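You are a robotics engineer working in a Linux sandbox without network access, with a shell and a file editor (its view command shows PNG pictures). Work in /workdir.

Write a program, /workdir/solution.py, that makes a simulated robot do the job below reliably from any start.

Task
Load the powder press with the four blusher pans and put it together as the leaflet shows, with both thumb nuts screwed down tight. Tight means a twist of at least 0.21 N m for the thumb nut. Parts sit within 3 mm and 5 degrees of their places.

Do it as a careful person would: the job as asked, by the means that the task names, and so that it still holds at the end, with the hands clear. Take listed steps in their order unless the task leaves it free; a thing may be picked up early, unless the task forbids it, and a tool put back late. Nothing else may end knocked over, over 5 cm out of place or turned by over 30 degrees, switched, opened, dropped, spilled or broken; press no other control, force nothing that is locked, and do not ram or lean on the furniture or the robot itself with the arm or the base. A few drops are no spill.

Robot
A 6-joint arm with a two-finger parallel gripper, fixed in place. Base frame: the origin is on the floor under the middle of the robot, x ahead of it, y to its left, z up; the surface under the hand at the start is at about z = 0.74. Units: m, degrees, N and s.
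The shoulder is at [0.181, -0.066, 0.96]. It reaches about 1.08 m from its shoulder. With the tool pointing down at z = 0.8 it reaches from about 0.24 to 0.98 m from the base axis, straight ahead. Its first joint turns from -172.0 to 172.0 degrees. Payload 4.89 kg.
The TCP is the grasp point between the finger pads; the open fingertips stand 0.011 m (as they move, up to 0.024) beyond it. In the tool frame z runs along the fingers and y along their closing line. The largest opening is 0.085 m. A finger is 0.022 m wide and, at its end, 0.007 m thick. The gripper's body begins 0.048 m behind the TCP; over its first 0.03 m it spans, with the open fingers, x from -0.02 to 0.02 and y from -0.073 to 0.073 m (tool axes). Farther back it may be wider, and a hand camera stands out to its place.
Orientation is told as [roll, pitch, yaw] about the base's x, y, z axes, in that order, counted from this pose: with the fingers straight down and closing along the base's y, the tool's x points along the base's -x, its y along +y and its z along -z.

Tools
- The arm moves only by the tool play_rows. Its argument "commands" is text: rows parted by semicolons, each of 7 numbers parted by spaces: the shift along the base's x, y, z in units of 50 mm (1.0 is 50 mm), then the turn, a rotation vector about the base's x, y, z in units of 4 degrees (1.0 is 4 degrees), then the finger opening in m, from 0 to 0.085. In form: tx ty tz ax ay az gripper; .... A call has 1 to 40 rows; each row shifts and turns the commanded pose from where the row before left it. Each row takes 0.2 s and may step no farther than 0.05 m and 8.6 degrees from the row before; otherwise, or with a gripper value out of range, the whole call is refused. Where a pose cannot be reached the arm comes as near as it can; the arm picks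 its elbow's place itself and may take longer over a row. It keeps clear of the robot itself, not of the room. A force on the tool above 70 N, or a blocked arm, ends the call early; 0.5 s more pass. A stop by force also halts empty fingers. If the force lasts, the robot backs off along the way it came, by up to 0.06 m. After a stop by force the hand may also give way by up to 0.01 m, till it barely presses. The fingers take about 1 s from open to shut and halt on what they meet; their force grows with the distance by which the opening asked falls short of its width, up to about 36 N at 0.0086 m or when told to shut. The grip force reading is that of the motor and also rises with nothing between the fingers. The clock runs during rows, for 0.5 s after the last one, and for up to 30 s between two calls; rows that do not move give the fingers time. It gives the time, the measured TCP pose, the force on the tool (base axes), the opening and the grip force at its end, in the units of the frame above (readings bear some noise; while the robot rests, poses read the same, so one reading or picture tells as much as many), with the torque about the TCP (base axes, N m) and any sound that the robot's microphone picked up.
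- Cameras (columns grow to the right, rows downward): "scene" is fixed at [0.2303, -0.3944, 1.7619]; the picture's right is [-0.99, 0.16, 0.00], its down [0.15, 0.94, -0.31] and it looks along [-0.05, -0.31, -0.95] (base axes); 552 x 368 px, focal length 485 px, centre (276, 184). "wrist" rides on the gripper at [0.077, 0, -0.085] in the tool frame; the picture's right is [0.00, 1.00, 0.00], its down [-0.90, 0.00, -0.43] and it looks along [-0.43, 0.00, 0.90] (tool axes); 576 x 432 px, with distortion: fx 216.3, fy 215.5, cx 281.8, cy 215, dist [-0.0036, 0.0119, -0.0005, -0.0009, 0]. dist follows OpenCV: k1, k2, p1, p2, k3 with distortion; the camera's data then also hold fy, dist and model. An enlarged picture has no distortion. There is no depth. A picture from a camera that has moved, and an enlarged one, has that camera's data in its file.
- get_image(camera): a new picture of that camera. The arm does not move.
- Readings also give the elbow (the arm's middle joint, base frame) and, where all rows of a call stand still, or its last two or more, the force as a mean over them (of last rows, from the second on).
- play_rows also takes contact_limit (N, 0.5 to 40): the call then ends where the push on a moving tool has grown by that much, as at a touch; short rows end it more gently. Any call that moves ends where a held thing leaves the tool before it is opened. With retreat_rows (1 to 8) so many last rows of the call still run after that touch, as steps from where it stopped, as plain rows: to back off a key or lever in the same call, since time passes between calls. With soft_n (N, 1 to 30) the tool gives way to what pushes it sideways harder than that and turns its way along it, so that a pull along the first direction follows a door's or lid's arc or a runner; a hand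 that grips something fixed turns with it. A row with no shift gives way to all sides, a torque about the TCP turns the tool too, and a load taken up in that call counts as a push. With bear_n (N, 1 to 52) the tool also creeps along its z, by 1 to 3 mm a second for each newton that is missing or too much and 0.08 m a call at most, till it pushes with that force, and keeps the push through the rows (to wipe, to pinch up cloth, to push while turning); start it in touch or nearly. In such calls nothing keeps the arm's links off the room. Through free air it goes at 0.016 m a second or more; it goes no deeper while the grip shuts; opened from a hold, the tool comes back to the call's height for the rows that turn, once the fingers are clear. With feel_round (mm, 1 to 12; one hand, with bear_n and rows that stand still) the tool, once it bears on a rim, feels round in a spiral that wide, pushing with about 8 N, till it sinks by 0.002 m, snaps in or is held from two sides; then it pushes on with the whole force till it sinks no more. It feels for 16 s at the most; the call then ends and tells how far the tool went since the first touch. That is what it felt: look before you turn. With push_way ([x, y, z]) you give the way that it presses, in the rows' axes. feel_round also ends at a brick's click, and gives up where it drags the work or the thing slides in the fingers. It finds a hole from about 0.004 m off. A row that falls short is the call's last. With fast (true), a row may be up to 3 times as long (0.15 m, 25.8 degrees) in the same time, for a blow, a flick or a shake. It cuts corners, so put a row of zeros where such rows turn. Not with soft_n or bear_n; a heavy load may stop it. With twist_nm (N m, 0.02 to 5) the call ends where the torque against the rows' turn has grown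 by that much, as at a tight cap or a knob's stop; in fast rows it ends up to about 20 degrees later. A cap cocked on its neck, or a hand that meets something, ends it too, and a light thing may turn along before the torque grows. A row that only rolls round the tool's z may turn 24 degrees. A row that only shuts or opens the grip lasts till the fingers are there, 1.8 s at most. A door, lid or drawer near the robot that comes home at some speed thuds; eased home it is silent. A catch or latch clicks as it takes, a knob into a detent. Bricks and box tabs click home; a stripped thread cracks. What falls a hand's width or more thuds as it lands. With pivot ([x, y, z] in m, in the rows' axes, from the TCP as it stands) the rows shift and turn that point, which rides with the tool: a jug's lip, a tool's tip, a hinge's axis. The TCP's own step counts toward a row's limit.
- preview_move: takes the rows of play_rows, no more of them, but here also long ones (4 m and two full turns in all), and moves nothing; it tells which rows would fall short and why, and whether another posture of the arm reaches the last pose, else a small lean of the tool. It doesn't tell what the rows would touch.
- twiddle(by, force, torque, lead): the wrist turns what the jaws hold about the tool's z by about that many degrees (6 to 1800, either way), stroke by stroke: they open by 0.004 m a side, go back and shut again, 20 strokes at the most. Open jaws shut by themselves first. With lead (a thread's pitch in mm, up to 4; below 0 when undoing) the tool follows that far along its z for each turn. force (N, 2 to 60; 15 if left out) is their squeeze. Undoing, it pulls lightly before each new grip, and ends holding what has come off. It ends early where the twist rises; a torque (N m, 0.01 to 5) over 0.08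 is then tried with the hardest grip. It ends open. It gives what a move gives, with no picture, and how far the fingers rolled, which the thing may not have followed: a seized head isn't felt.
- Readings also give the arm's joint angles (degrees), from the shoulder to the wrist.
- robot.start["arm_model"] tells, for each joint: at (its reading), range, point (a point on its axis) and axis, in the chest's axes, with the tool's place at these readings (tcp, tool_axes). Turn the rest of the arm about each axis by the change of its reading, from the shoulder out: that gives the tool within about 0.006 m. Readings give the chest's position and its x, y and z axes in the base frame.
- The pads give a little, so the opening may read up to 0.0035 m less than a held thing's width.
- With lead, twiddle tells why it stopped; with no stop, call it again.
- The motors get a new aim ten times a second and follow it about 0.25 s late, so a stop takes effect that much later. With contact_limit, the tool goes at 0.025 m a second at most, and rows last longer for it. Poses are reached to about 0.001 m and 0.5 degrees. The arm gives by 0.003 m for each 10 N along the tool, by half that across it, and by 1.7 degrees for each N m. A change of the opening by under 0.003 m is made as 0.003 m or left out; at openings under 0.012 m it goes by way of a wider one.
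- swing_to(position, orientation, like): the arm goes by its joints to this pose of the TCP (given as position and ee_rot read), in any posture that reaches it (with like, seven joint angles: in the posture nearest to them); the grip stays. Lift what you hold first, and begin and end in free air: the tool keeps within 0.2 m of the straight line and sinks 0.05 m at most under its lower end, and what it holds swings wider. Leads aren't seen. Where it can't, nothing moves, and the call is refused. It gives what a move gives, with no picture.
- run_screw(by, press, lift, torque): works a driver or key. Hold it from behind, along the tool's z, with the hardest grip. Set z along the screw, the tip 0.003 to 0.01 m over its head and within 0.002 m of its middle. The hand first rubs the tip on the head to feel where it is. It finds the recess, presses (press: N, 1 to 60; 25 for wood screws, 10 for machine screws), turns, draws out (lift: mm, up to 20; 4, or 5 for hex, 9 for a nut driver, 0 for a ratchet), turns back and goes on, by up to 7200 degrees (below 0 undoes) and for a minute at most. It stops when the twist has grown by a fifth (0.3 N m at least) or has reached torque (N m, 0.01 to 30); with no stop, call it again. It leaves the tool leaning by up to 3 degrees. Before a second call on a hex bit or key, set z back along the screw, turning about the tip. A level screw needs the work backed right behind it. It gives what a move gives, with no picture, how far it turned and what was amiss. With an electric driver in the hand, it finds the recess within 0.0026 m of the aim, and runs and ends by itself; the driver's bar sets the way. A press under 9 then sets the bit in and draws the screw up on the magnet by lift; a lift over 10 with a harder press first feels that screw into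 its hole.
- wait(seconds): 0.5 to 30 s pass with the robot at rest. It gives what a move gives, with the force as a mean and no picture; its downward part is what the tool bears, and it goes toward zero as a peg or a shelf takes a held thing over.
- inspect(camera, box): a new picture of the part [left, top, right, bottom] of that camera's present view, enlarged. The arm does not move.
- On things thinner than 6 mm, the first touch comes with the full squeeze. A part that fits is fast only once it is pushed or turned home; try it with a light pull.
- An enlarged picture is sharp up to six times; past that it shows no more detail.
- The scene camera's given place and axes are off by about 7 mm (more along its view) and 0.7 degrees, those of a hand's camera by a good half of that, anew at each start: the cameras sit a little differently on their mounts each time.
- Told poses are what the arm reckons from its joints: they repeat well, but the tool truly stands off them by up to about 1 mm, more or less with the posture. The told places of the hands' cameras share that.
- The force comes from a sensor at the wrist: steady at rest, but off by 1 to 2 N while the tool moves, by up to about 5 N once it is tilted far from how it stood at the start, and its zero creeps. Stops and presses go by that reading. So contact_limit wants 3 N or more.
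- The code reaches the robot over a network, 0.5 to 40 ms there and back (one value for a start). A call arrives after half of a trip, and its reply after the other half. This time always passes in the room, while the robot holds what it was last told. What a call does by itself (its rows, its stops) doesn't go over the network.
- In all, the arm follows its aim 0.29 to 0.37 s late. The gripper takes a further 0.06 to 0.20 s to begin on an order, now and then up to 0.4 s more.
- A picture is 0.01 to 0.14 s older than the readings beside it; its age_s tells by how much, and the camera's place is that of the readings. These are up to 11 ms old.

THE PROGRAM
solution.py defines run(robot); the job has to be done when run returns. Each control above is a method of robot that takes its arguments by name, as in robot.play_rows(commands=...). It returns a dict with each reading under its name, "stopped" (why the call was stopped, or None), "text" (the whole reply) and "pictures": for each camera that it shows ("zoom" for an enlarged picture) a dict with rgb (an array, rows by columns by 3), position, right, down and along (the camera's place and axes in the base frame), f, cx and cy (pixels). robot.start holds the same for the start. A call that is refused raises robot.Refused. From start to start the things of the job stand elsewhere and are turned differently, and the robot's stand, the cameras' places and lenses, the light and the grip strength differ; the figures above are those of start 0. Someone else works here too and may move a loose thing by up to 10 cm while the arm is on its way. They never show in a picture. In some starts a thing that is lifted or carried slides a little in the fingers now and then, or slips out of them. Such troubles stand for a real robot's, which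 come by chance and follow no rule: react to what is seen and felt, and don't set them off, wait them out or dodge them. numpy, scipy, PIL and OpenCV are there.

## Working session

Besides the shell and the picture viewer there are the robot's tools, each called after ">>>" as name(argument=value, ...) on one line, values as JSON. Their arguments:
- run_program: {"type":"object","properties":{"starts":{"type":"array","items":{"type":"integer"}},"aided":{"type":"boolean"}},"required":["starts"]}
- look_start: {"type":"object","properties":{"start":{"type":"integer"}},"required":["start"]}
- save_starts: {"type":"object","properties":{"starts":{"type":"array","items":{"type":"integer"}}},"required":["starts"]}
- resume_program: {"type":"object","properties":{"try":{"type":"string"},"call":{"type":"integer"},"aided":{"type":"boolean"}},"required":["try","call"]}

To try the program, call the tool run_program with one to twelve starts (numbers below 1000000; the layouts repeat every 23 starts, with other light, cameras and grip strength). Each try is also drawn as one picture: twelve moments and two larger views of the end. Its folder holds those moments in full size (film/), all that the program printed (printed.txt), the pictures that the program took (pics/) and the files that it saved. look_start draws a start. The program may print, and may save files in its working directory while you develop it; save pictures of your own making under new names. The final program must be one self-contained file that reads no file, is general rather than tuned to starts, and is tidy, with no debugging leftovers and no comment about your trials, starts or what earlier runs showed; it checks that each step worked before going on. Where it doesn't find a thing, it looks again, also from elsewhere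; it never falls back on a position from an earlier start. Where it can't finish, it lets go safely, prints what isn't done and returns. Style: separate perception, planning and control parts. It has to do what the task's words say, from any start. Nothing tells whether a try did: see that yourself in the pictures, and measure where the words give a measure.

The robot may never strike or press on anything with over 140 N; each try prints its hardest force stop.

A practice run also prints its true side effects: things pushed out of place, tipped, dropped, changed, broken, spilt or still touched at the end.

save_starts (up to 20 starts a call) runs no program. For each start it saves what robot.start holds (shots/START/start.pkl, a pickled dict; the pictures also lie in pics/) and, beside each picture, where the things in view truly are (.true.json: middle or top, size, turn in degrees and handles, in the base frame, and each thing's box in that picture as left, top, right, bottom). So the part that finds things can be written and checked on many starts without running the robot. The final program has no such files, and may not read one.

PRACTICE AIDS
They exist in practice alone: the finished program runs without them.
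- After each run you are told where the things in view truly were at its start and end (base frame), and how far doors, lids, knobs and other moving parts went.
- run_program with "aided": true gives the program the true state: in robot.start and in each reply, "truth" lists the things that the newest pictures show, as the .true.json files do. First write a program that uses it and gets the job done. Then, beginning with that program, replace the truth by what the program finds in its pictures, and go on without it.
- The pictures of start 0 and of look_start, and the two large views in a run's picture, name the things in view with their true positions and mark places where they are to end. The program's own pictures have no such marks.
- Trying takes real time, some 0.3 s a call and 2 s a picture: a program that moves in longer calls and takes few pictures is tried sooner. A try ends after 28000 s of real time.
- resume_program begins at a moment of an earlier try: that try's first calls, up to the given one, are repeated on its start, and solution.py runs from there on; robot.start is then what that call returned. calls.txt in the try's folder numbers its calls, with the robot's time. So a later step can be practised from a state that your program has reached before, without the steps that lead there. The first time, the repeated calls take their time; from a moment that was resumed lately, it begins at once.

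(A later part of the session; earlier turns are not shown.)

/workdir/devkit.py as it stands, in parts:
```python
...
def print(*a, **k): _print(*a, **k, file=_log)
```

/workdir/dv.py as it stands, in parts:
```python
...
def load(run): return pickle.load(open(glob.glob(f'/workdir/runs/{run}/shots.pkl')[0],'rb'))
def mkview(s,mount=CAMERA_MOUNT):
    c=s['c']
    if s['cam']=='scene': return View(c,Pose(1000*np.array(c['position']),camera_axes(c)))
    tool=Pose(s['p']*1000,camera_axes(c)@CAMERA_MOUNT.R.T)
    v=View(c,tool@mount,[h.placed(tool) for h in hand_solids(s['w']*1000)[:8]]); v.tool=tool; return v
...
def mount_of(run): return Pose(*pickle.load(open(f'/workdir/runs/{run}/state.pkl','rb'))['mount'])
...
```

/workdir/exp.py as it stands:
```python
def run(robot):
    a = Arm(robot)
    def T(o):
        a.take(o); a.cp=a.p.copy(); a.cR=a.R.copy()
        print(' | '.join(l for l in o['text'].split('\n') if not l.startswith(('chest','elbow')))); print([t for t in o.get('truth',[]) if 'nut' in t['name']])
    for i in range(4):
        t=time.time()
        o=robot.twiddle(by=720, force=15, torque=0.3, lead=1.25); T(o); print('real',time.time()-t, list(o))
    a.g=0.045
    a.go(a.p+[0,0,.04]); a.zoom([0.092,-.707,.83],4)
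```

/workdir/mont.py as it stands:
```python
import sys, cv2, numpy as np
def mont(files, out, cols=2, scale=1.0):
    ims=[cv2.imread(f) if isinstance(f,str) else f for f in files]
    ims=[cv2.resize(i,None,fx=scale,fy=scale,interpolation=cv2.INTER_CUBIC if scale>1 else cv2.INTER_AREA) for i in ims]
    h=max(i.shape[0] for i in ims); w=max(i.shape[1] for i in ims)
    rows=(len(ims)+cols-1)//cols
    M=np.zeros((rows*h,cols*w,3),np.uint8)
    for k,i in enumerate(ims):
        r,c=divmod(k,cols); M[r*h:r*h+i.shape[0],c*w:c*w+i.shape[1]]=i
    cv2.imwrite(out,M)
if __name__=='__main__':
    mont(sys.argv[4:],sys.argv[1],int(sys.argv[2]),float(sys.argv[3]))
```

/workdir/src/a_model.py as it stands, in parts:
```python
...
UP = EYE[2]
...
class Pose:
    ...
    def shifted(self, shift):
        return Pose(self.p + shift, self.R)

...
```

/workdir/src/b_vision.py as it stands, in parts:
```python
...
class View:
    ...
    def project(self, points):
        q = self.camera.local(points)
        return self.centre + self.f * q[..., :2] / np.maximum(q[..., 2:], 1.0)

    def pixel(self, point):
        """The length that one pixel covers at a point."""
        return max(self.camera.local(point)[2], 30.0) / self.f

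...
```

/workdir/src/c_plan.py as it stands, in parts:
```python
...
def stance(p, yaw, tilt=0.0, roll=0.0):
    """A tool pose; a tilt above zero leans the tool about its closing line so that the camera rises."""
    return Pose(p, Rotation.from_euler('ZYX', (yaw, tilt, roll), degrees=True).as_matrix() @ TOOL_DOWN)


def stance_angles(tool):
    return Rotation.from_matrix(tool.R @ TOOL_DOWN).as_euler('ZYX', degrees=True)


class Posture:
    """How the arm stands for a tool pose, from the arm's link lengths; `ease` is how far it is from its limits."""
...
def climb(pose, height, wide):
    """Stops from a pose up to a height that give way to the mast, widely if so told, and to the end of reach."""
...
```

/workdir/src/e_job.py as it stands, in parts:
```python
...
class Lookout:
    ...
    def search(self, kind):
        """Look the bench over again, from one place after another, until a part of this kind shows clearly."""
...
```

View /workdir/tmp/a.png

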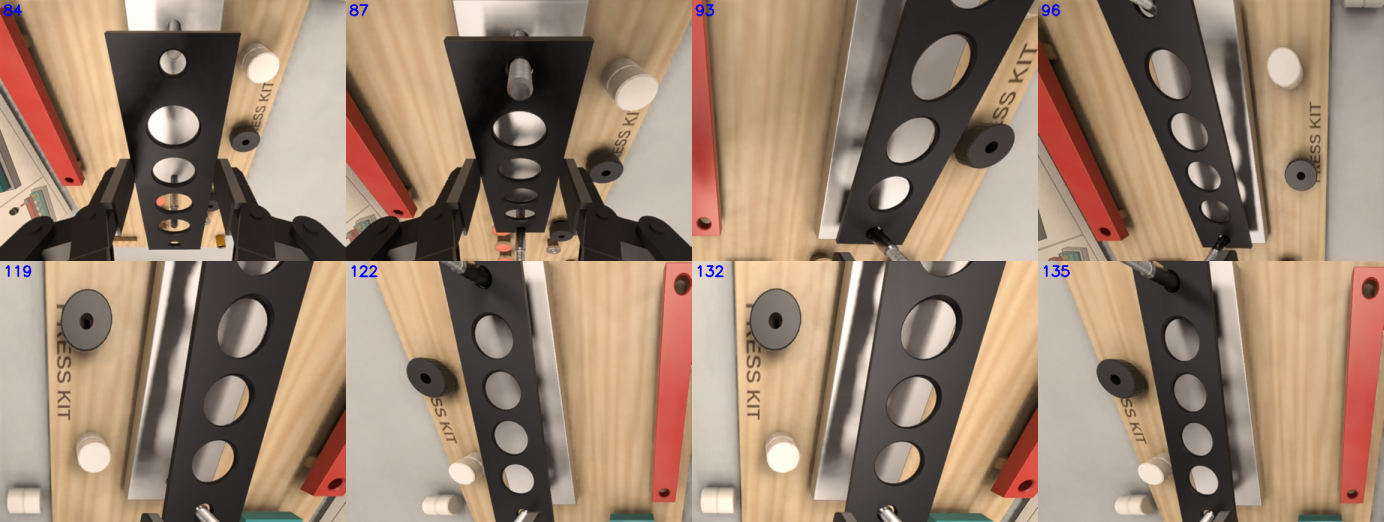

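```bash
cd /workdir && cat > st1.py <<'EOF'
import re,glob,sys,collections,numpy as np
D=collections.defaultdict(list)
for f in glob.glob(f'runs/{sys.argv[1]}_*/log.txt'):
    for l in open(f):
        m=re.search(r'inspect_seat -> <([a-z ]+) \[.*?\] tilt ([\d.]+) yaw \S+ s ([\d.]+)[^>]*> \[([^]]*)\]',l)
        if m: D[m[1]].append([float(m[2]),float(m[3]),*map(float,m[4].split())])
for k,v in D.items():
    v=np.array(v); v=v[v[:,4]<15]
    print('%-13s n %3d tilt max %.1f score min %.2f xy max %.2f dz mean %.2f min %.2f max %.2f'%(k,len(v),v[:,0].max(),v[:,1].min(),np.hypot(v[:,2],v[:,3]).max(),v[:,4].mean(),v[:,4].min(),v[:,4].max()))
EOF
python3 st1.py 021; grep -c -E "centre_and_lower|press_level" runs/021_*/log.txt | tr '\n' ' '; echo; for s in 96 102; do echo "-- $s"; awk '/STEP/{n=NR} {l[NR]=$0} END{for(i=n;i<=NR;i++)print l[i]}' runs/021_start$s/log.txt | cut -c1-230 | head -16; done
```

```text
nest plate    n   8 tilt max 0.5 score min 0.69 xy max 0.25 dz mean 0.14 min 0.03 max 0.20
blusher pan   n  32 tilt max 3.0 score min 0.59 xy max 0.91 dz mean -0.15 min -0.39 max 0.67
guide plate   n   8 tilt max 0.5 score min 0.68 xy max 0.12 dz mean 0.02 min -0.04 max 0.04
punch         n  27 tilt max 0.6 score min 0.54 xy max 0.77 dz mean 0.75 min 0.41 max 1.01
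stop sleeve   n  12 tilt max 1.4 score min 0.47 xy max 0.46 dz mean -0.23 min -0.38 max 0.01
pressure bar  n   6 tilt max 0.6 score min 0.67 xy max 0.67 dz mean -0.09 min -0.24 max 0.03
thick washer  n  12 tilt max 4.1 score min 0.52 xy max 0.86 dz mean -0.12 min -0.30 max 0.26
thumb nut     n  21 tilt max 1.5 score min 0.53 xy max 0.58 dz mean -0.03 min -0.35 max 0.37
runs/021_start100/log.txt:0 runs/021_start102/log.txt:0 runs/021_start103/log.txt:0 runs/021_start93/log.txt:7 runs/021_start94/log.txt:0 runs/021_start95/log.txt:0 runs/021_start96/log.txt:0 runs/021_start98/log.txt:0 runs/021_start99/log.txt:0 
-- 96
  425/ 414  === STEP 8 punch  wall 723 cpu 134
  425/ 414  take <punch [ -66.96 -539.78  754.1 ] tilt 0.5 yaw -0.0 s 0.62 err [ 0.04  0.22 -0.9 ]> (18.0, 0, 27.7)
  425/ 415   choose_grip -> Grip([ -60.59 -539.93  778.94] [ 0.11 18.39  0.38] rest True open 39 cost 12.5)
  433/ 419   refind -> True <punch [ -66.76 -540.29  754.67] tilt 0.0 yaw 0.0 s 0.76 err [ 0.24 -0.29 -0.33]>
  433/ 420   choose_grip -> Grip([ -60.57 -540.29  779.55] [ 0. 18. -0.] rest True open 39 cost 12.5)
  434/ 423   refind -> True <punch [ -66.86 -540.22  754.41] tilt 0.0 yaw -0.0 s 0.68 err [ 0.14 -0.22 -0.59]>
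  439/ 426   creep -> touched False miss [ 0.17  0.02 -0.39] F [ 0.4 -1.   2.2]
  443/ 430   check_hand -> in hand [-1.67 -0.14 25.45] swing 17.9 w 24.5 <punch [ -66.83 -539.96  779.47] tilt 0.2 yaw -0.0 s 0.54 err [ 0.17  0.04 -0.53]>
  443/ 430  set_down M
  443/ 431   preview: would fall short: row 1 (row 1: the arm would meet the robot's body; short by 0.013 m and 0.0 degrees; another posture of the arm reaches the last pose)
  443/ 432   preview: would fall short: row 1 (row 1: the arm would meet the robot's body; short by 0.013 m and 0.0 degrees; another posture of the arm reaches the last pose)
  443/ 433   preview: would fall short: row 1 (row 1: the arm would meet the robot's body; short by 0.013 m and 0.0 degrees; another posture of the arm reaches the last pose)
  443/ 434   preview: would fall short: row 1 (row 1: the arm would meet the robot's body; short by 0.013 m and 0.0 degrees; another posture of the arm reaches the last pose)
  443/ 434   travel -> no way to [ 215.95 -646.34  822.68] [-0.07 17.86  0.04]
  443/ 435   preview: would fall short: row 1 (row 1: the arm would meet the robot's body; short by 0.013 m and 0.0 degrees; another posture of the arm reaches the last pose)
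  443/ 436   preview: would fall short: row 1 (row 1: the arm would meet the robot's body; short by 0.013 m and 0.0 degrees; another posture of the arm reaches the last pose)
-- 102
  336/ 338  === STEP 7 punch  wall 618 cpu 94
  336/ 338  take <punch [ -16.28 -527.47  755.37] tilt 0.7 yaw 0.0 s 0.61 err [-0.28 -0.47  0.37]> (-18.0, 0, 27.7)
  336/ 339   preview: would fall short: row 8 (row 8: the arm would meet the robot's body; short by 0.007 m and 0.0 degrees; no clear posture reaches the last pose from here; it does with the 
  336/ 340   preview: would fall short: row 9 (row 9: the arm would meet the robot's body; short by 0.007 m and 0.0 degrees; no clear posture reaches the last pose from here; it does with the 
  336/ 341   preview: would fall short: row 14 (row 14: the arm would meet the robot's body; short by 0.008 m and 0.0 degrees; no clear posture reaches the last pose from here; it does with th
  336/ 342   preview: would fall short: row 15 (row 15: the arm would meet the robot's body; short by 0.005 m and 0.0 degrees; no clear posture reaches the last pose from here; it does with th
  336/ 343   choose_grip -> Grip([ -12.81 -528.56  781.15] [165.05  -8.64  -0.35] rest False open 39 cost 2.1)
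  339/ 346   refind -> True <punch [ -16.26 -527.53  755.55] tilt 0.0 yaw -0.0 s 0.73 err [-0.26 -0.53  0.55]>
  339/ 347   preview: would fall short: row 5 (row 5: the arm would meet the robot's body; short by 0.016 m and 0.0 degrees; no clear posture reaches the last pose from here; it does with the 
  339/ 348   preview: would fall short: row 5 (row 5: the arm would meet the robot's body; short by 0.016 m and 0.0 degrees; no clear posture reaches the last pose from here; it does with the 
  339/ 349   preview: would fall short: row 7 (row 7: the arm would meet the robot's body; short by 0.016 m and 0.0 degrees; no clear posture reaches the last pose from here; it does with the 
  339/ 350   preview: would fall short: row 19 (row 19: the arm would meet the robot's body; short by 0.016 m and 0.0 degrees; no clear posture reaches the last pose from here; it does with th
  339/ 351   choose_grip -> Grip([ -13.02 -528.4   781.37] [165.  -8.   0.] rest False open 39 cost 2.1)
  340/ 354   refind -> True <punch [ -16.32 -527.55  755.74] tilt 0.0 yaw -0.0 s 0.67 err [-0.32 -0.55  0.74]>
  346/ 357   creep -> touched False miss [ 0.89 -0.69  0.14] F [0.3 1.  0.3]
  349/ 361   check_hand -> in hand [-1.01 -0.05 27.15] swing 8.0 w 24.4 <punch [ -16.62 -527.65  779.94] tilt 0.2 yaw -0.0 s 0.54 err [ 0.38 -0.65 -0.06]>
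```

```bash
cd /workdir && grep -h "preview:" runs/021_*/log.txt | sed -E 's/.*preview: //; s/[0-9]+(\.[0-9]+)?/N/g' | cut -c1-110 | sort | uniq -c | sort -rn | head; awk '/349\/ 361/{p=1} p' runs/021_start102/log.txt | cut -c1-200 | sed -n 2,9p; python3 - <<'EOF'
from dv import *
def show(t):
    p=Posture(t); print(t.p, stance_angles(t), 'swing %.1f head %.1f lean %.1f slack %.0f'%(p.swing,p.headroom,p.headroom+np.interp(p.swing,*p.MAST),p.slack))
for t in (stance((-60.57,-540.29,779.55),0,18),stance((-13,-528.4,781.4),165,-8)):
    for dz in (0,25,40,50,70): show(t.shifted(UP*dz))
    print([ (s.p) for s in climb(t.shifted(UP*25), t.p[2]+45, False)], [ (s.p) for s in climb(t.shifted(UP*25), t.p[2]+45, True)])
EOF
grep -n -i "mast" -r an*.py t*.py drv3.py exp.py 2>/dev/null | head -5; ls runs/014_start51 runs/015_start3; sed -n 1,60p drv3.py
```

```text
   2760 would fall short: row N (row N: the arm would meet the robot's body; short by N m and N degrees; another postu
     68 would fall short: row N (row N: the arm would meet the robot's body; short by N m and N degrees; no clear post
     12 would fall short: row N, N, N (row N: the arm would meet the robot's body; short by N m and N degrees; no clea
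     12 would fall short: row N, N (row N: the arm would meet the robot's body; short by N m and N degrees; no clear p
      7 would fall short: row N, N (row N: the arm would meet the robot's body; short by N m and N degrees; another po
      4 would fall short: row N (row N: joint N at its end (N is at the shoulder); short by N m and N degrees; no clea
      3 would fall short: row N, N, N, N (row N: the arm would meet the robot's body; short by N m and N degrees; no c
      2 would fall short: row N, N, N, N, N (row N: the arm would meet the robot's body; short by N m and N degrees; n
      1 would fall short: row N, N, N, N, N (row N: the arm would meet the robot's body; short by N m and N degrees; a
      1 would fall short: row N, N, N, N (row N: the arm would meet the robot's body; short by N m and N degrees; anot
  349/ 361  insert (-18.0, 0, 27.7)
  349/ 362   preview: would fall short: row 1 (row 1: the arm would meet the robot's body; short by 0.034 m and 0.0 degrees; another posture of the arm reaches the last pose)
  349/ 363   preview: would fall short: row 1 (row 1: the arm would meet the robot's body; short by 0.034 m and 0.0 degrees; another posture of the arm reaches the last pose)
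  349/ 364   preview: would fall short: row 1 (row 1: the arm would meet the robot's body; short by 0.018 m and 0.0 degrees; another posture of the arm reaches the last pose)
  349/ 365   preview: would fall short: row 1 (row 1: the arm would meet the robot's body; short by 0.018 m and 0.0 degrees; another posture of the arm reaches the last pose)
  349/ 365   travel -> no way to [ 205.95 -542.91  827.75] [179.7   -8.04   0.01]
  349/ 366   preview: would fall short: row 1 (row 1: the arm would meet the robot's body; short by 0.034 m and 0.0 degrees; another posture of the arm reaches the last pose)
  349/ 367   preview: would fall short: row 1 (row 1: the arm would meet the robot's body; short by 0.034 m and 0.0 degrees; another posture of the arm reaches the last pose)
[ -60.57 -540.29  779.55] [ 0. 18.  0.] swing -109.1 head 8.1 lean 30.0 slack 383
[ -60.57 -540.29  804.55] [ 0. 18.  0.] swing -109.1 head 5.0 lean 26.9 slack 380
[ -60.57 -540.29  819.55] [ 0. 18.  0.] swing -109.1 head 3.2 lean 25.1 slack 377
[ -60.57 -540.29  829.55] [ 0. 18.  0.] swing -109.1 head 2.1 lean 24.0 slack 376
[ -60.57 -540.29  849.55] [ 0. 18.  0.] swing -109.1 head -0.2 lean 21.8 slack 371
[array([ -60.57, -540.29,  804.55]), array([ -60.57, -540.29,  824.55])] [array([ -60.57, -540.29,  804.55]), array([ -60.57, -540.29,  824.55]), array([ -41.64, -544.17,  824.55])]
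[ -13.  -528.4  781.4] [165.  -8.   0.] swing -108.6 head 7.5 lean 27.0 slack 385
[ -13.  -528.4  806.4] [165.  -8.   0.] swing -108.6 head 4.5 lean 24.0 slack 381
[ -13.  -528.4  821.4] [165.  -8.   0.] swing -108.6 head 2.8 lean 22.3 slack 377
[ -13.  -528.4  831.4] [165.  -8.   0.] swing -108.6 head 1.7 lean 21.2 slack 375
[ -13.  -528.4  851.4] [165.  -8.   0.] swing -108.6 head -0.4 lean 19.1 slack 369
[array([ -13. , -528.4,  806.4]), array([ -13. , -528.4,  826.4])] [array([ -13. , -528.4,  806.4]), array([ -13. , -528.4,  826.4]), array([   5.49, -530.63,  826.4 ])]
runs/014_start51:
calls.txt
film
film.png
log.txt
pics
printed.txt
solution.py

runs/015_start3:
calls.txt
film
film.png
log.txt
pics
printed.txt
solution.py

def run(robot):
    a = Arm(robot); p = a.pose
    a.move(stance(p.p - UP * 7, stance_angles(p)[0]))
    for tq in (0.4, 0.5, 0.65, 0.8):
        r = robot.twiddle(by=90, force=15, torque=tq, lead=1.25); a.read(r); a.aim, a.opening = a.pose, a.width
        _print(tq, a.pose.p, r['text'].split('chest axes')[1].split('\n', 1)[1].replace('\n', '; '))
        _print([(t['name'], t['yaw']) for t in robot.get_image(camera='wrist').get('truth', []) if t['name'] in ('thumb nut', 'press base')])
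```

```bash
cd /workdir && awk '/STEP 16/{p=1} p' runs/021_start103/log.txt | cut -c1-260 | grep -v -E "^ +<(press|guide|nest)" | grep -v "preview:" | head -50; grep -B7 -A1 "out of reach'" runs/021_start103/log.txt | cut -c1-330
```

```text
 1269/1031  === STEP 16 thumb nut  wall 1990 cpu 274
 1269/1031  take <thumb nut [ 350.73 -673.64  758.47] tilt 1.9 yaw 0.0 s 0.71> (88.0, 0, 69)
 1269/1032   choose_grip -> Grip([ 351.31 -673.93  777.86] [15.02  1.43  1.27] rest False open 46 cost 0.0)
 1276/1035   refind -> True <thumb nut [ 350.14 -672.81  757.16] tilt 0.0 yaw 0.0 s 0.87 err [ 0.14 -0.81 -0.84]>
 1276/1036   choose_grip -> Grip([ 350.14 -672.81  776.56] [15.  0. -0.] rest False open 46 cost 0.0)
 1278/1039   refind -> True <thumb nut [ 350.11 -672.89  757.88] tilt 0.0 yaw -0.0 s 0.75 err [ 0.11 -0.89 -0.12]>
 1283/1042   creep -> touched False miss [0.69 0.49 0.82] F [-0.7  0.5  1. ]
 1286/1046   check_hand -> in hand [-0.06 -0.16 20.77] swing 0.5 w 31.2 <thumb nut [ 350.76 -673.34  782.23] tilt 0.6 yaw -0.0 s 0.73 err [ 0.76 -0.34 -0.77]>
 1286/1046  insert (88.0, 0, 69)
 1288/1048   ##  play_rows stopped in row 1: the held thing left the tool; the commanded pose is now the measured one | t: 1287.7 position: [0.3508, -0.6731, 0.8142] ee_rot: [0.0, 0.1, 14.9] contact_force: [-0.4, 0.1, 0.2] torque: [-0.03, -0.04, 0.01] width: 0
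 1288/1048   !! TROUBLE in travel Trouble('the part slipped out of the fingers')
 1288/1048  free_hand
 1289/1050  === STEP 16 thumb nut AGAIN wall 2006 cpu 275
 1297/1069  finish thumb nut (88.0, 0, 69)
 1306/1076   press_in -> <press base [ 221.31 -514.42  748.04] tilt 0.0 yaw 14.9 s 0.00 err [ 0.31 -1.42  0.04] -0.1>
 1306/1076   inspect_seat -> None None press <press base [ 221.31 -514.42  748.04] tilt 0.0 yaw 14.9 s 0.00 err [ 0.31 -1.42  0.04] -0.1>
 1306/1076  finish -> False
 1306/1076  search thumb nut
 1312/1094   search_press thumb nut
 1383/1120  search -> 
                <thumb nut [ 117.32 -535.39  755.39] tilt 85.6 yaw 14.7 s 0.46 err [-232.68  149.61   -6.61]>
 1383/1120  take <thumb nut [ 117.32 -535.39  755.39] tilt 85.6 yaw 14.7 s 0.46 err [-232.68  149.61   -6.61]> (88.0, 0, 69)
 1383/1120   choose_grip -> None
 1417/1123   refind -> False <thumb nut [ 117.32 -535.39  755.39] tilt 85.6 yaw 14.7 s 0.46 err [-232.68  149.61   -6.61]>
 1417/1125   travel -> no way to [  27.5  -510.11  798.7 ] [89.92  0.    0.  ]
 1417/1127   travel -> no way to [  27.5  -510.11  798.7 ] [89.92  0.    0.  ]
 1426/1132   refind -> False <thumb nut [ 117.32 -535.39  755.39] tilt 85.6 yaw 14.7 s 0.46 err [-232.68  149.61   -6.61]>
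 1430/1135   refind -> True <thumb nut [ 118.35 -535.53  755.95] tilt 90.0 yaw -74.8 s 0.35 err [-231.65  149.47   -6.05]>
 1430/1135   choose_grip -> None
 1430/1135   !! TROUBLE in line_up Trouble('the arm finds no way to take the thumb nut')
 1430/1135  free_hand
 1434/1137  === STEP 16 thumb nut AGAIN wall 2229 cpu 413
 1439/1155  finish thumb nut (88.0, 0, 69)
 1448/1162   press_in -> <press base [ 221.43 -514.45  747.63] tilt 0.0 yaw 14.9 s 0.00 err [ 0.43 -1.45 -0.37] -0.1>
 1448/1162   inspect_seat -> None None press <press base [ 221.43 -514.45  747.63] tilt 0.0 yaw 14.9 s 0.00 err [ 0.43 -1.45 -0.37] -0.1>
 1448/1162  finish -> False
 1448/1162  search thumb nut
 1456/1180   search_press thumb nut
 1529/1206   search_press thumb nut
 1610/1241   search_press thumb nut
 1648/1249   !! TROUBLE in search NotFound('no thumb nut was found')
Stopped: no thumb nut was found. Not done: thumb nut.
 1648/1249  leave
 1648/1249   free_hand
 1679/1251   let_down_here
 1679/1251   go -> NO GOAL
wall 2723.8453493118286 1679.2
  556/ 584   creep -> touched False miss [-0.37 -0.02  0.37] F [ 1.7 -0.9  0.7]
  559/ 588   check_hand -> in hand [-1.14 -0.06 23.62] swing 119.1 w 17.2 <stop sleeve [ 170.   -630.75  782.72] tilt 89.1 yaw 157.3 s 0.83 err [-0.   -0.75 -0.28]>
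  559/ 588  set_down M
  566/ 592   check_hand -> in hand [-0.96 -0.08 23.39] swing 119.5 w 17.2 <stop sleeve [ 259.53 -648.36  796.26] tilt 179.4 yaw 150.0 s 0.85 err [-0.47 -0.36  0.26]>
  570/ 594   creep -> touched False miss [-0.68  0.79  0.44] F [ 4.3 -0.6  1.3]
  572/ 595   creep -> touched True miss [-0.68  0.69  4.24] F [ 4.7 -1.   2. ]
  575/ 597   ##  play_rows None | t: 574.9 position: [0.3047, -0.6724, 0.7903] ee_rot: [-0.5, 60.3, -30.2] contact_force: [4.4, -0.8, 0.8] torque: [0.03, 0.26, 0.3] width: 0.0328 grip_force: 0.1 joint angles: [-69.9, 87.4, 0.0, 1.1, 35.2, 124.1, -22.4] elbow: [0.213, -0.3959, 0.9802] out of reach, approached as far as the arm ca
  575/ 597   !! TROUBLE in set_down OutOfReach('out of reach')
  575/ 597  free_hand
```

```bash
cd /workdir && grep -h -B3 "slipped out" runs/021_start{94,98,103}/log.txt | cut -c1-150; grep -B4 -A1 "punch is not where" runs/021_start98/log.txt | cut -c1-200
```

```text
  233/ 230   check_hand -> in hand [-1.21 -0.01 22.85] swing 3.2 w 26.0 <blusher pan [ 531.16 -782.46  786.19] tilt 0.7 yaw 0.0 s 0.51 err [ 1.16 -0.4
  233/ 230  insert (54.0, 0, 10.25)
  236/ 233   ##  play_rows stopped in row 6: the held thing left the tool; the commanded pose is now the measured one | t: 236.3 position: [0.2812, -0
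  236/ 233   !! TROUBLE in travel Trouble('the part slipped out of the fingers')
--
  500/ 507   check_hand -> in hand [ 1.26  0.02 21.08] swing 24.5 w 17.6 <stop sleeve [ 443.3  -913.78  776.43] tilt 0.6 yaw 0.0 s 0.71 err [ 1.3  -0.
  500/ 507  set_down M
  502/ 509   ##  play_rows stopped in row 2: the held thing left the tool; the commanded pose is now the measured one | t: 501.5 position: [0.4455, -0
  502/ 509   !! TROUBLE in travel Trouble('the part slipped out of the fingers')
--
  478/ 517   check_hand -> in hand [-1.51 -0.1  23.96] swing 139.8 w 17.2 <stop sleeve [  89.57 -581.49  772.97] tilt 89.7 yaw 81.8 s 0.69 err [-0.43 
  478/ 517  set_down M
  482/ 520   ##  play_rows stopped in row 13: the held thing left the tool; the commanded pose is now the measured one | t: 482.5 position: [0.1814, -
  482/ 520   !! TROUBLE in travel Trouble('the part slipped out of the fingers')
--
  818/ 822   creep -> touched False miss [ 0.05 -0.65  0.62] F [-0.5  0.4  0.2]
  820/ 824   creep -> touched False miss [0.15 0.45 0.22] F [-0.7  0.7  0.5]
  824/ 827   ##  play_rows stopped in row 2: the held thing left the tool; the commanded pose is now the measured one | t: 823.5 position: [0.4384, -0
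  824/ 827   !! TROUBLE in rise Trouble('the part slipped out of the fingers')
--
  892/ 888   check_hand -> in hand [ 4.76 -0.43 32.65] swing 8.6 w 17.6 <thick washer [ 433.8  -659.68  776.63] tilt 8.3 yaw -0.2 s 0.49 err [-4.2  -2
  892/ 888  insert (88.0, 0, 58)
  892/ 890   ##  play_rows stopped in row 1: the held thing left the tool; the commanded pose is now the measured one | t: 892.5 position: [0.438, -0.
  892/ 890   !! TROUBLE in travel Trouble('the part slipped out of the fingers')
--
 1286/1046   check_hand -> in hand [-0.06 -0.16 20.77] swing 0.5 w 31.2 <thumb nut [ 350.76 -673.34  782.23] tilt 0.6 yaw -0.0 s 0.73 err [ 0.76 -0.34
 1286/1046  insert (88.0, 0, 69)
 1288/1048   ##  play_rows stopped in row 1: the held thing left the tool; the commanded pose is now the measured one | t: 1287.7 position: [0.3508, -
 1288/1048   !! TROUBLE in travel Trouble('the part slipped out of the fingers')
  262/ 264   choose_grip -> Grip([  90.3  -629.59  789.36] [-180.     -0.44   -0.31] rest False open 39 cost 0.0)
  268/ 267   refind -> False <punch [  90.1  -629.44  763.31] tilt 0.5 yaw 0.0 s 0.60 err [-26.9   14.56  -0.69]>
  273/ 272   refind -> False <punch [  90.1  -629.44  763.31] tilt 0.5 yaw 0.0 s 0.60 err [-26.9   14.56  -0.69]>
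  281/ 277   refind -> False <punch [  90.1  -629.44  763.31] tilt 0.5 yaw 0.0 s 0.60 err [-26.9   14.56  -0.69]>
  281/ 277   !! TROUBLE in confirm Trouble('the punch is not where it was seen')
  281/ 277  free_hand
```

```bash
cd /workdir && python3 - <<'EOF'
from dv import *
S=load('021_start103'); m=mount_of('021_start103')
ims=[]
for s in S:
    if s['n']>1050 and s['cam']=='wrist':
        T=[t for t in s['truth'] or [] if t['name']=='thumb nut' and t['centre'][1]<-.6]
        v=mkview(s,m)
        if T and v.pixel(np.array([350,-685,762.]))<0.75:
            u=v.project(np.array([350,-685,762.])).astype(int); r=int(40/v.pixel(np.array([350,-685,762.])))
            c=v.rgb[max(u[1]-r,0):u[1]+r,max(u[0]-r,0):u[0]+r]
            if c.shape[0]>r and c.shape[1]>r and len(ims)<6: ims.append(cv2.resize(c.astype(np.uint8)[...,::-1],(240,240))); print(s['n'],T[0])
mont(ims,'tmp/a.png',6,1)
EOF
```

```text
1059 {'name': 'thumb nut', 'centre': [0.35, -0.685, 0.762], 'size': [0.032, 0.032, 0.018], 'yaw': -24.0, 'tilt': 41, 'foot_top_z': [0.741, 0.783]}
1060 {'name': 'thumb nut', 'centre': [0.35, -0.685, 0.762], 'size': [0.032, 0.032, 0.018], 'yaw': -24.0, 'tilt': 41, 'foot_top_z': [0.741, 0.783]}
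1066 {'name': 'thumb nut', 'centre': [0.35, -0.685, 0.762], 'size': [0.032, 0.032, 0.018], 'yaw': -24.0, 'tilt': 41, 'foot_top_z': [0.741, 0.783]}
1067 {'name': 'thumb nut', 'centre': [0.35, -0.685, 0.762], 'size': [0.032, 0.032, 0.018], 'yaw': -24.0, 'tilt': 41, 'foot_top_z': [0.741, 0.783]}
1068 {'name': 'thumb nut', 'centre': [0.35, -0.685, 0.762], 'size': [0.032, 0.032, 0.018], 'yaw': -24.0, 'tilt': 41, 'foot_top_z': [0.741, 0.783]}
1069 {'name': 'thumb nut', 'centre': [0.35, -0.685, 0.762], 'size': [0.032, 0.032, 0.018], 'yaw': -24.0, 'tilt': 41, 'foot_top_z': [0.741, 0.783]}
```

View /workdir/tmp/a.png

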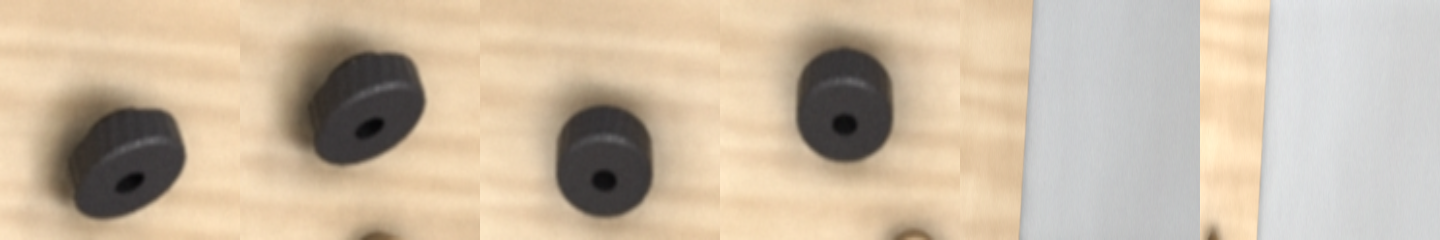

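```bash
cd /workdir && python3 - <<'EOF'
import re,glob,collections,numpy as np
D=collections.defaultdict(list)
for f in glob.glob('runs/02[01]_*/log.txt'):
    for l in open(f):
        m=re.search(r'(refind -> True|check_hand -> in hand.*?) <([a-z ]+) \[.*?\] tilt ([\d.]+) yaw \S+ s ([\d.]+)',l)
        if m: D[m[1][:6],m[2],45<float(m[3])<135].append(float(m[4]))
for k,v in sorted(D.items()): print(k,len(v),np.sort(v)[:5],np.median(v))
EOF
```

```text
('check_', 'blusher pan', False) 107 [0.47 0.48 0.49 0.5  0.5 ] 0.65
('check_', 'guide plate', False) 26 [0.54 0.55 0.59 0.59 0.6 ] 0.68
('check_', 'nest plate', False) 28 [0.57 0.58 0.6  0.63 0.63] 0.67
('check_', 'press base', False) 9 [0.59 0.69 0.72 0.72 0.72] 0.72
('check_', 'pressure bar', False) 19 [0.61 0.61 0.66 0.66 0.69] 0.78
('check_', 'punch', False) 106 [0.5  0.51 0.51 0.52 0.52] 0.63
('check_', 'punch', True) 2 [0.69 0.7 ] 0.695
('check_', 'stop sleeve', False) 48 [0.66 0.69 0.69 0.69 0.7 ] 0.755
('check_', 'stop sleeve', True) 6 [0.69 0.73 0.79 0.82 0.83] 0.8049999999999999
('check_', 'thick washer', False) 35 [0.49 0.7  0.71 0.71 0.71] 0.75
('check_', 'thumb nut', False) 41 [0.7  0.71 0.71 0.72 0.72] 0.73
('refind', 'blusher pan', False) 90 [0.7  0.73 0.73 0.73 0.73] 0.85
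('refind', 'guide plate', False) 22 [0.58 0.59 0.6  0.6  0.62] 0.64
('refind', 'nest plate', False) 24 [0.65 0.67 0.67 0.68 0.68] 0.735
('refind', 'press base', False) 29 [0.42 0.53 0.6  0.62 0.64] 0.74
('refind', 'pressure bar', False) 18 [0.64 0.64 0.65 0.68 0.68] 0.71
('refind', 'punch', False) 87 [0.44 0.55 0.57 0.61 0.62] 0.75
('refind', 'punch', True) 4 [0.74 0.75 0.78 0.78] 0.765
('refind', 'stop sleeve', False) 38 [0.65 0.66 0.66 0.67 0.68] 0.79
('refind', 'stop sleeve', True) 12 [0.56 0.58 0.59 0.6  0.63] 0.65
('refind', 'thick washer', False) 36 [0.69 0.7  0.74 0.75 0.75] 0.82
('refind', 'thumb nut', False) 32 [0.66 0.69 0.7  0.72 0.72] 0.785
('refind', 'thumb nut', True) 1 [0.35] 0.35
```

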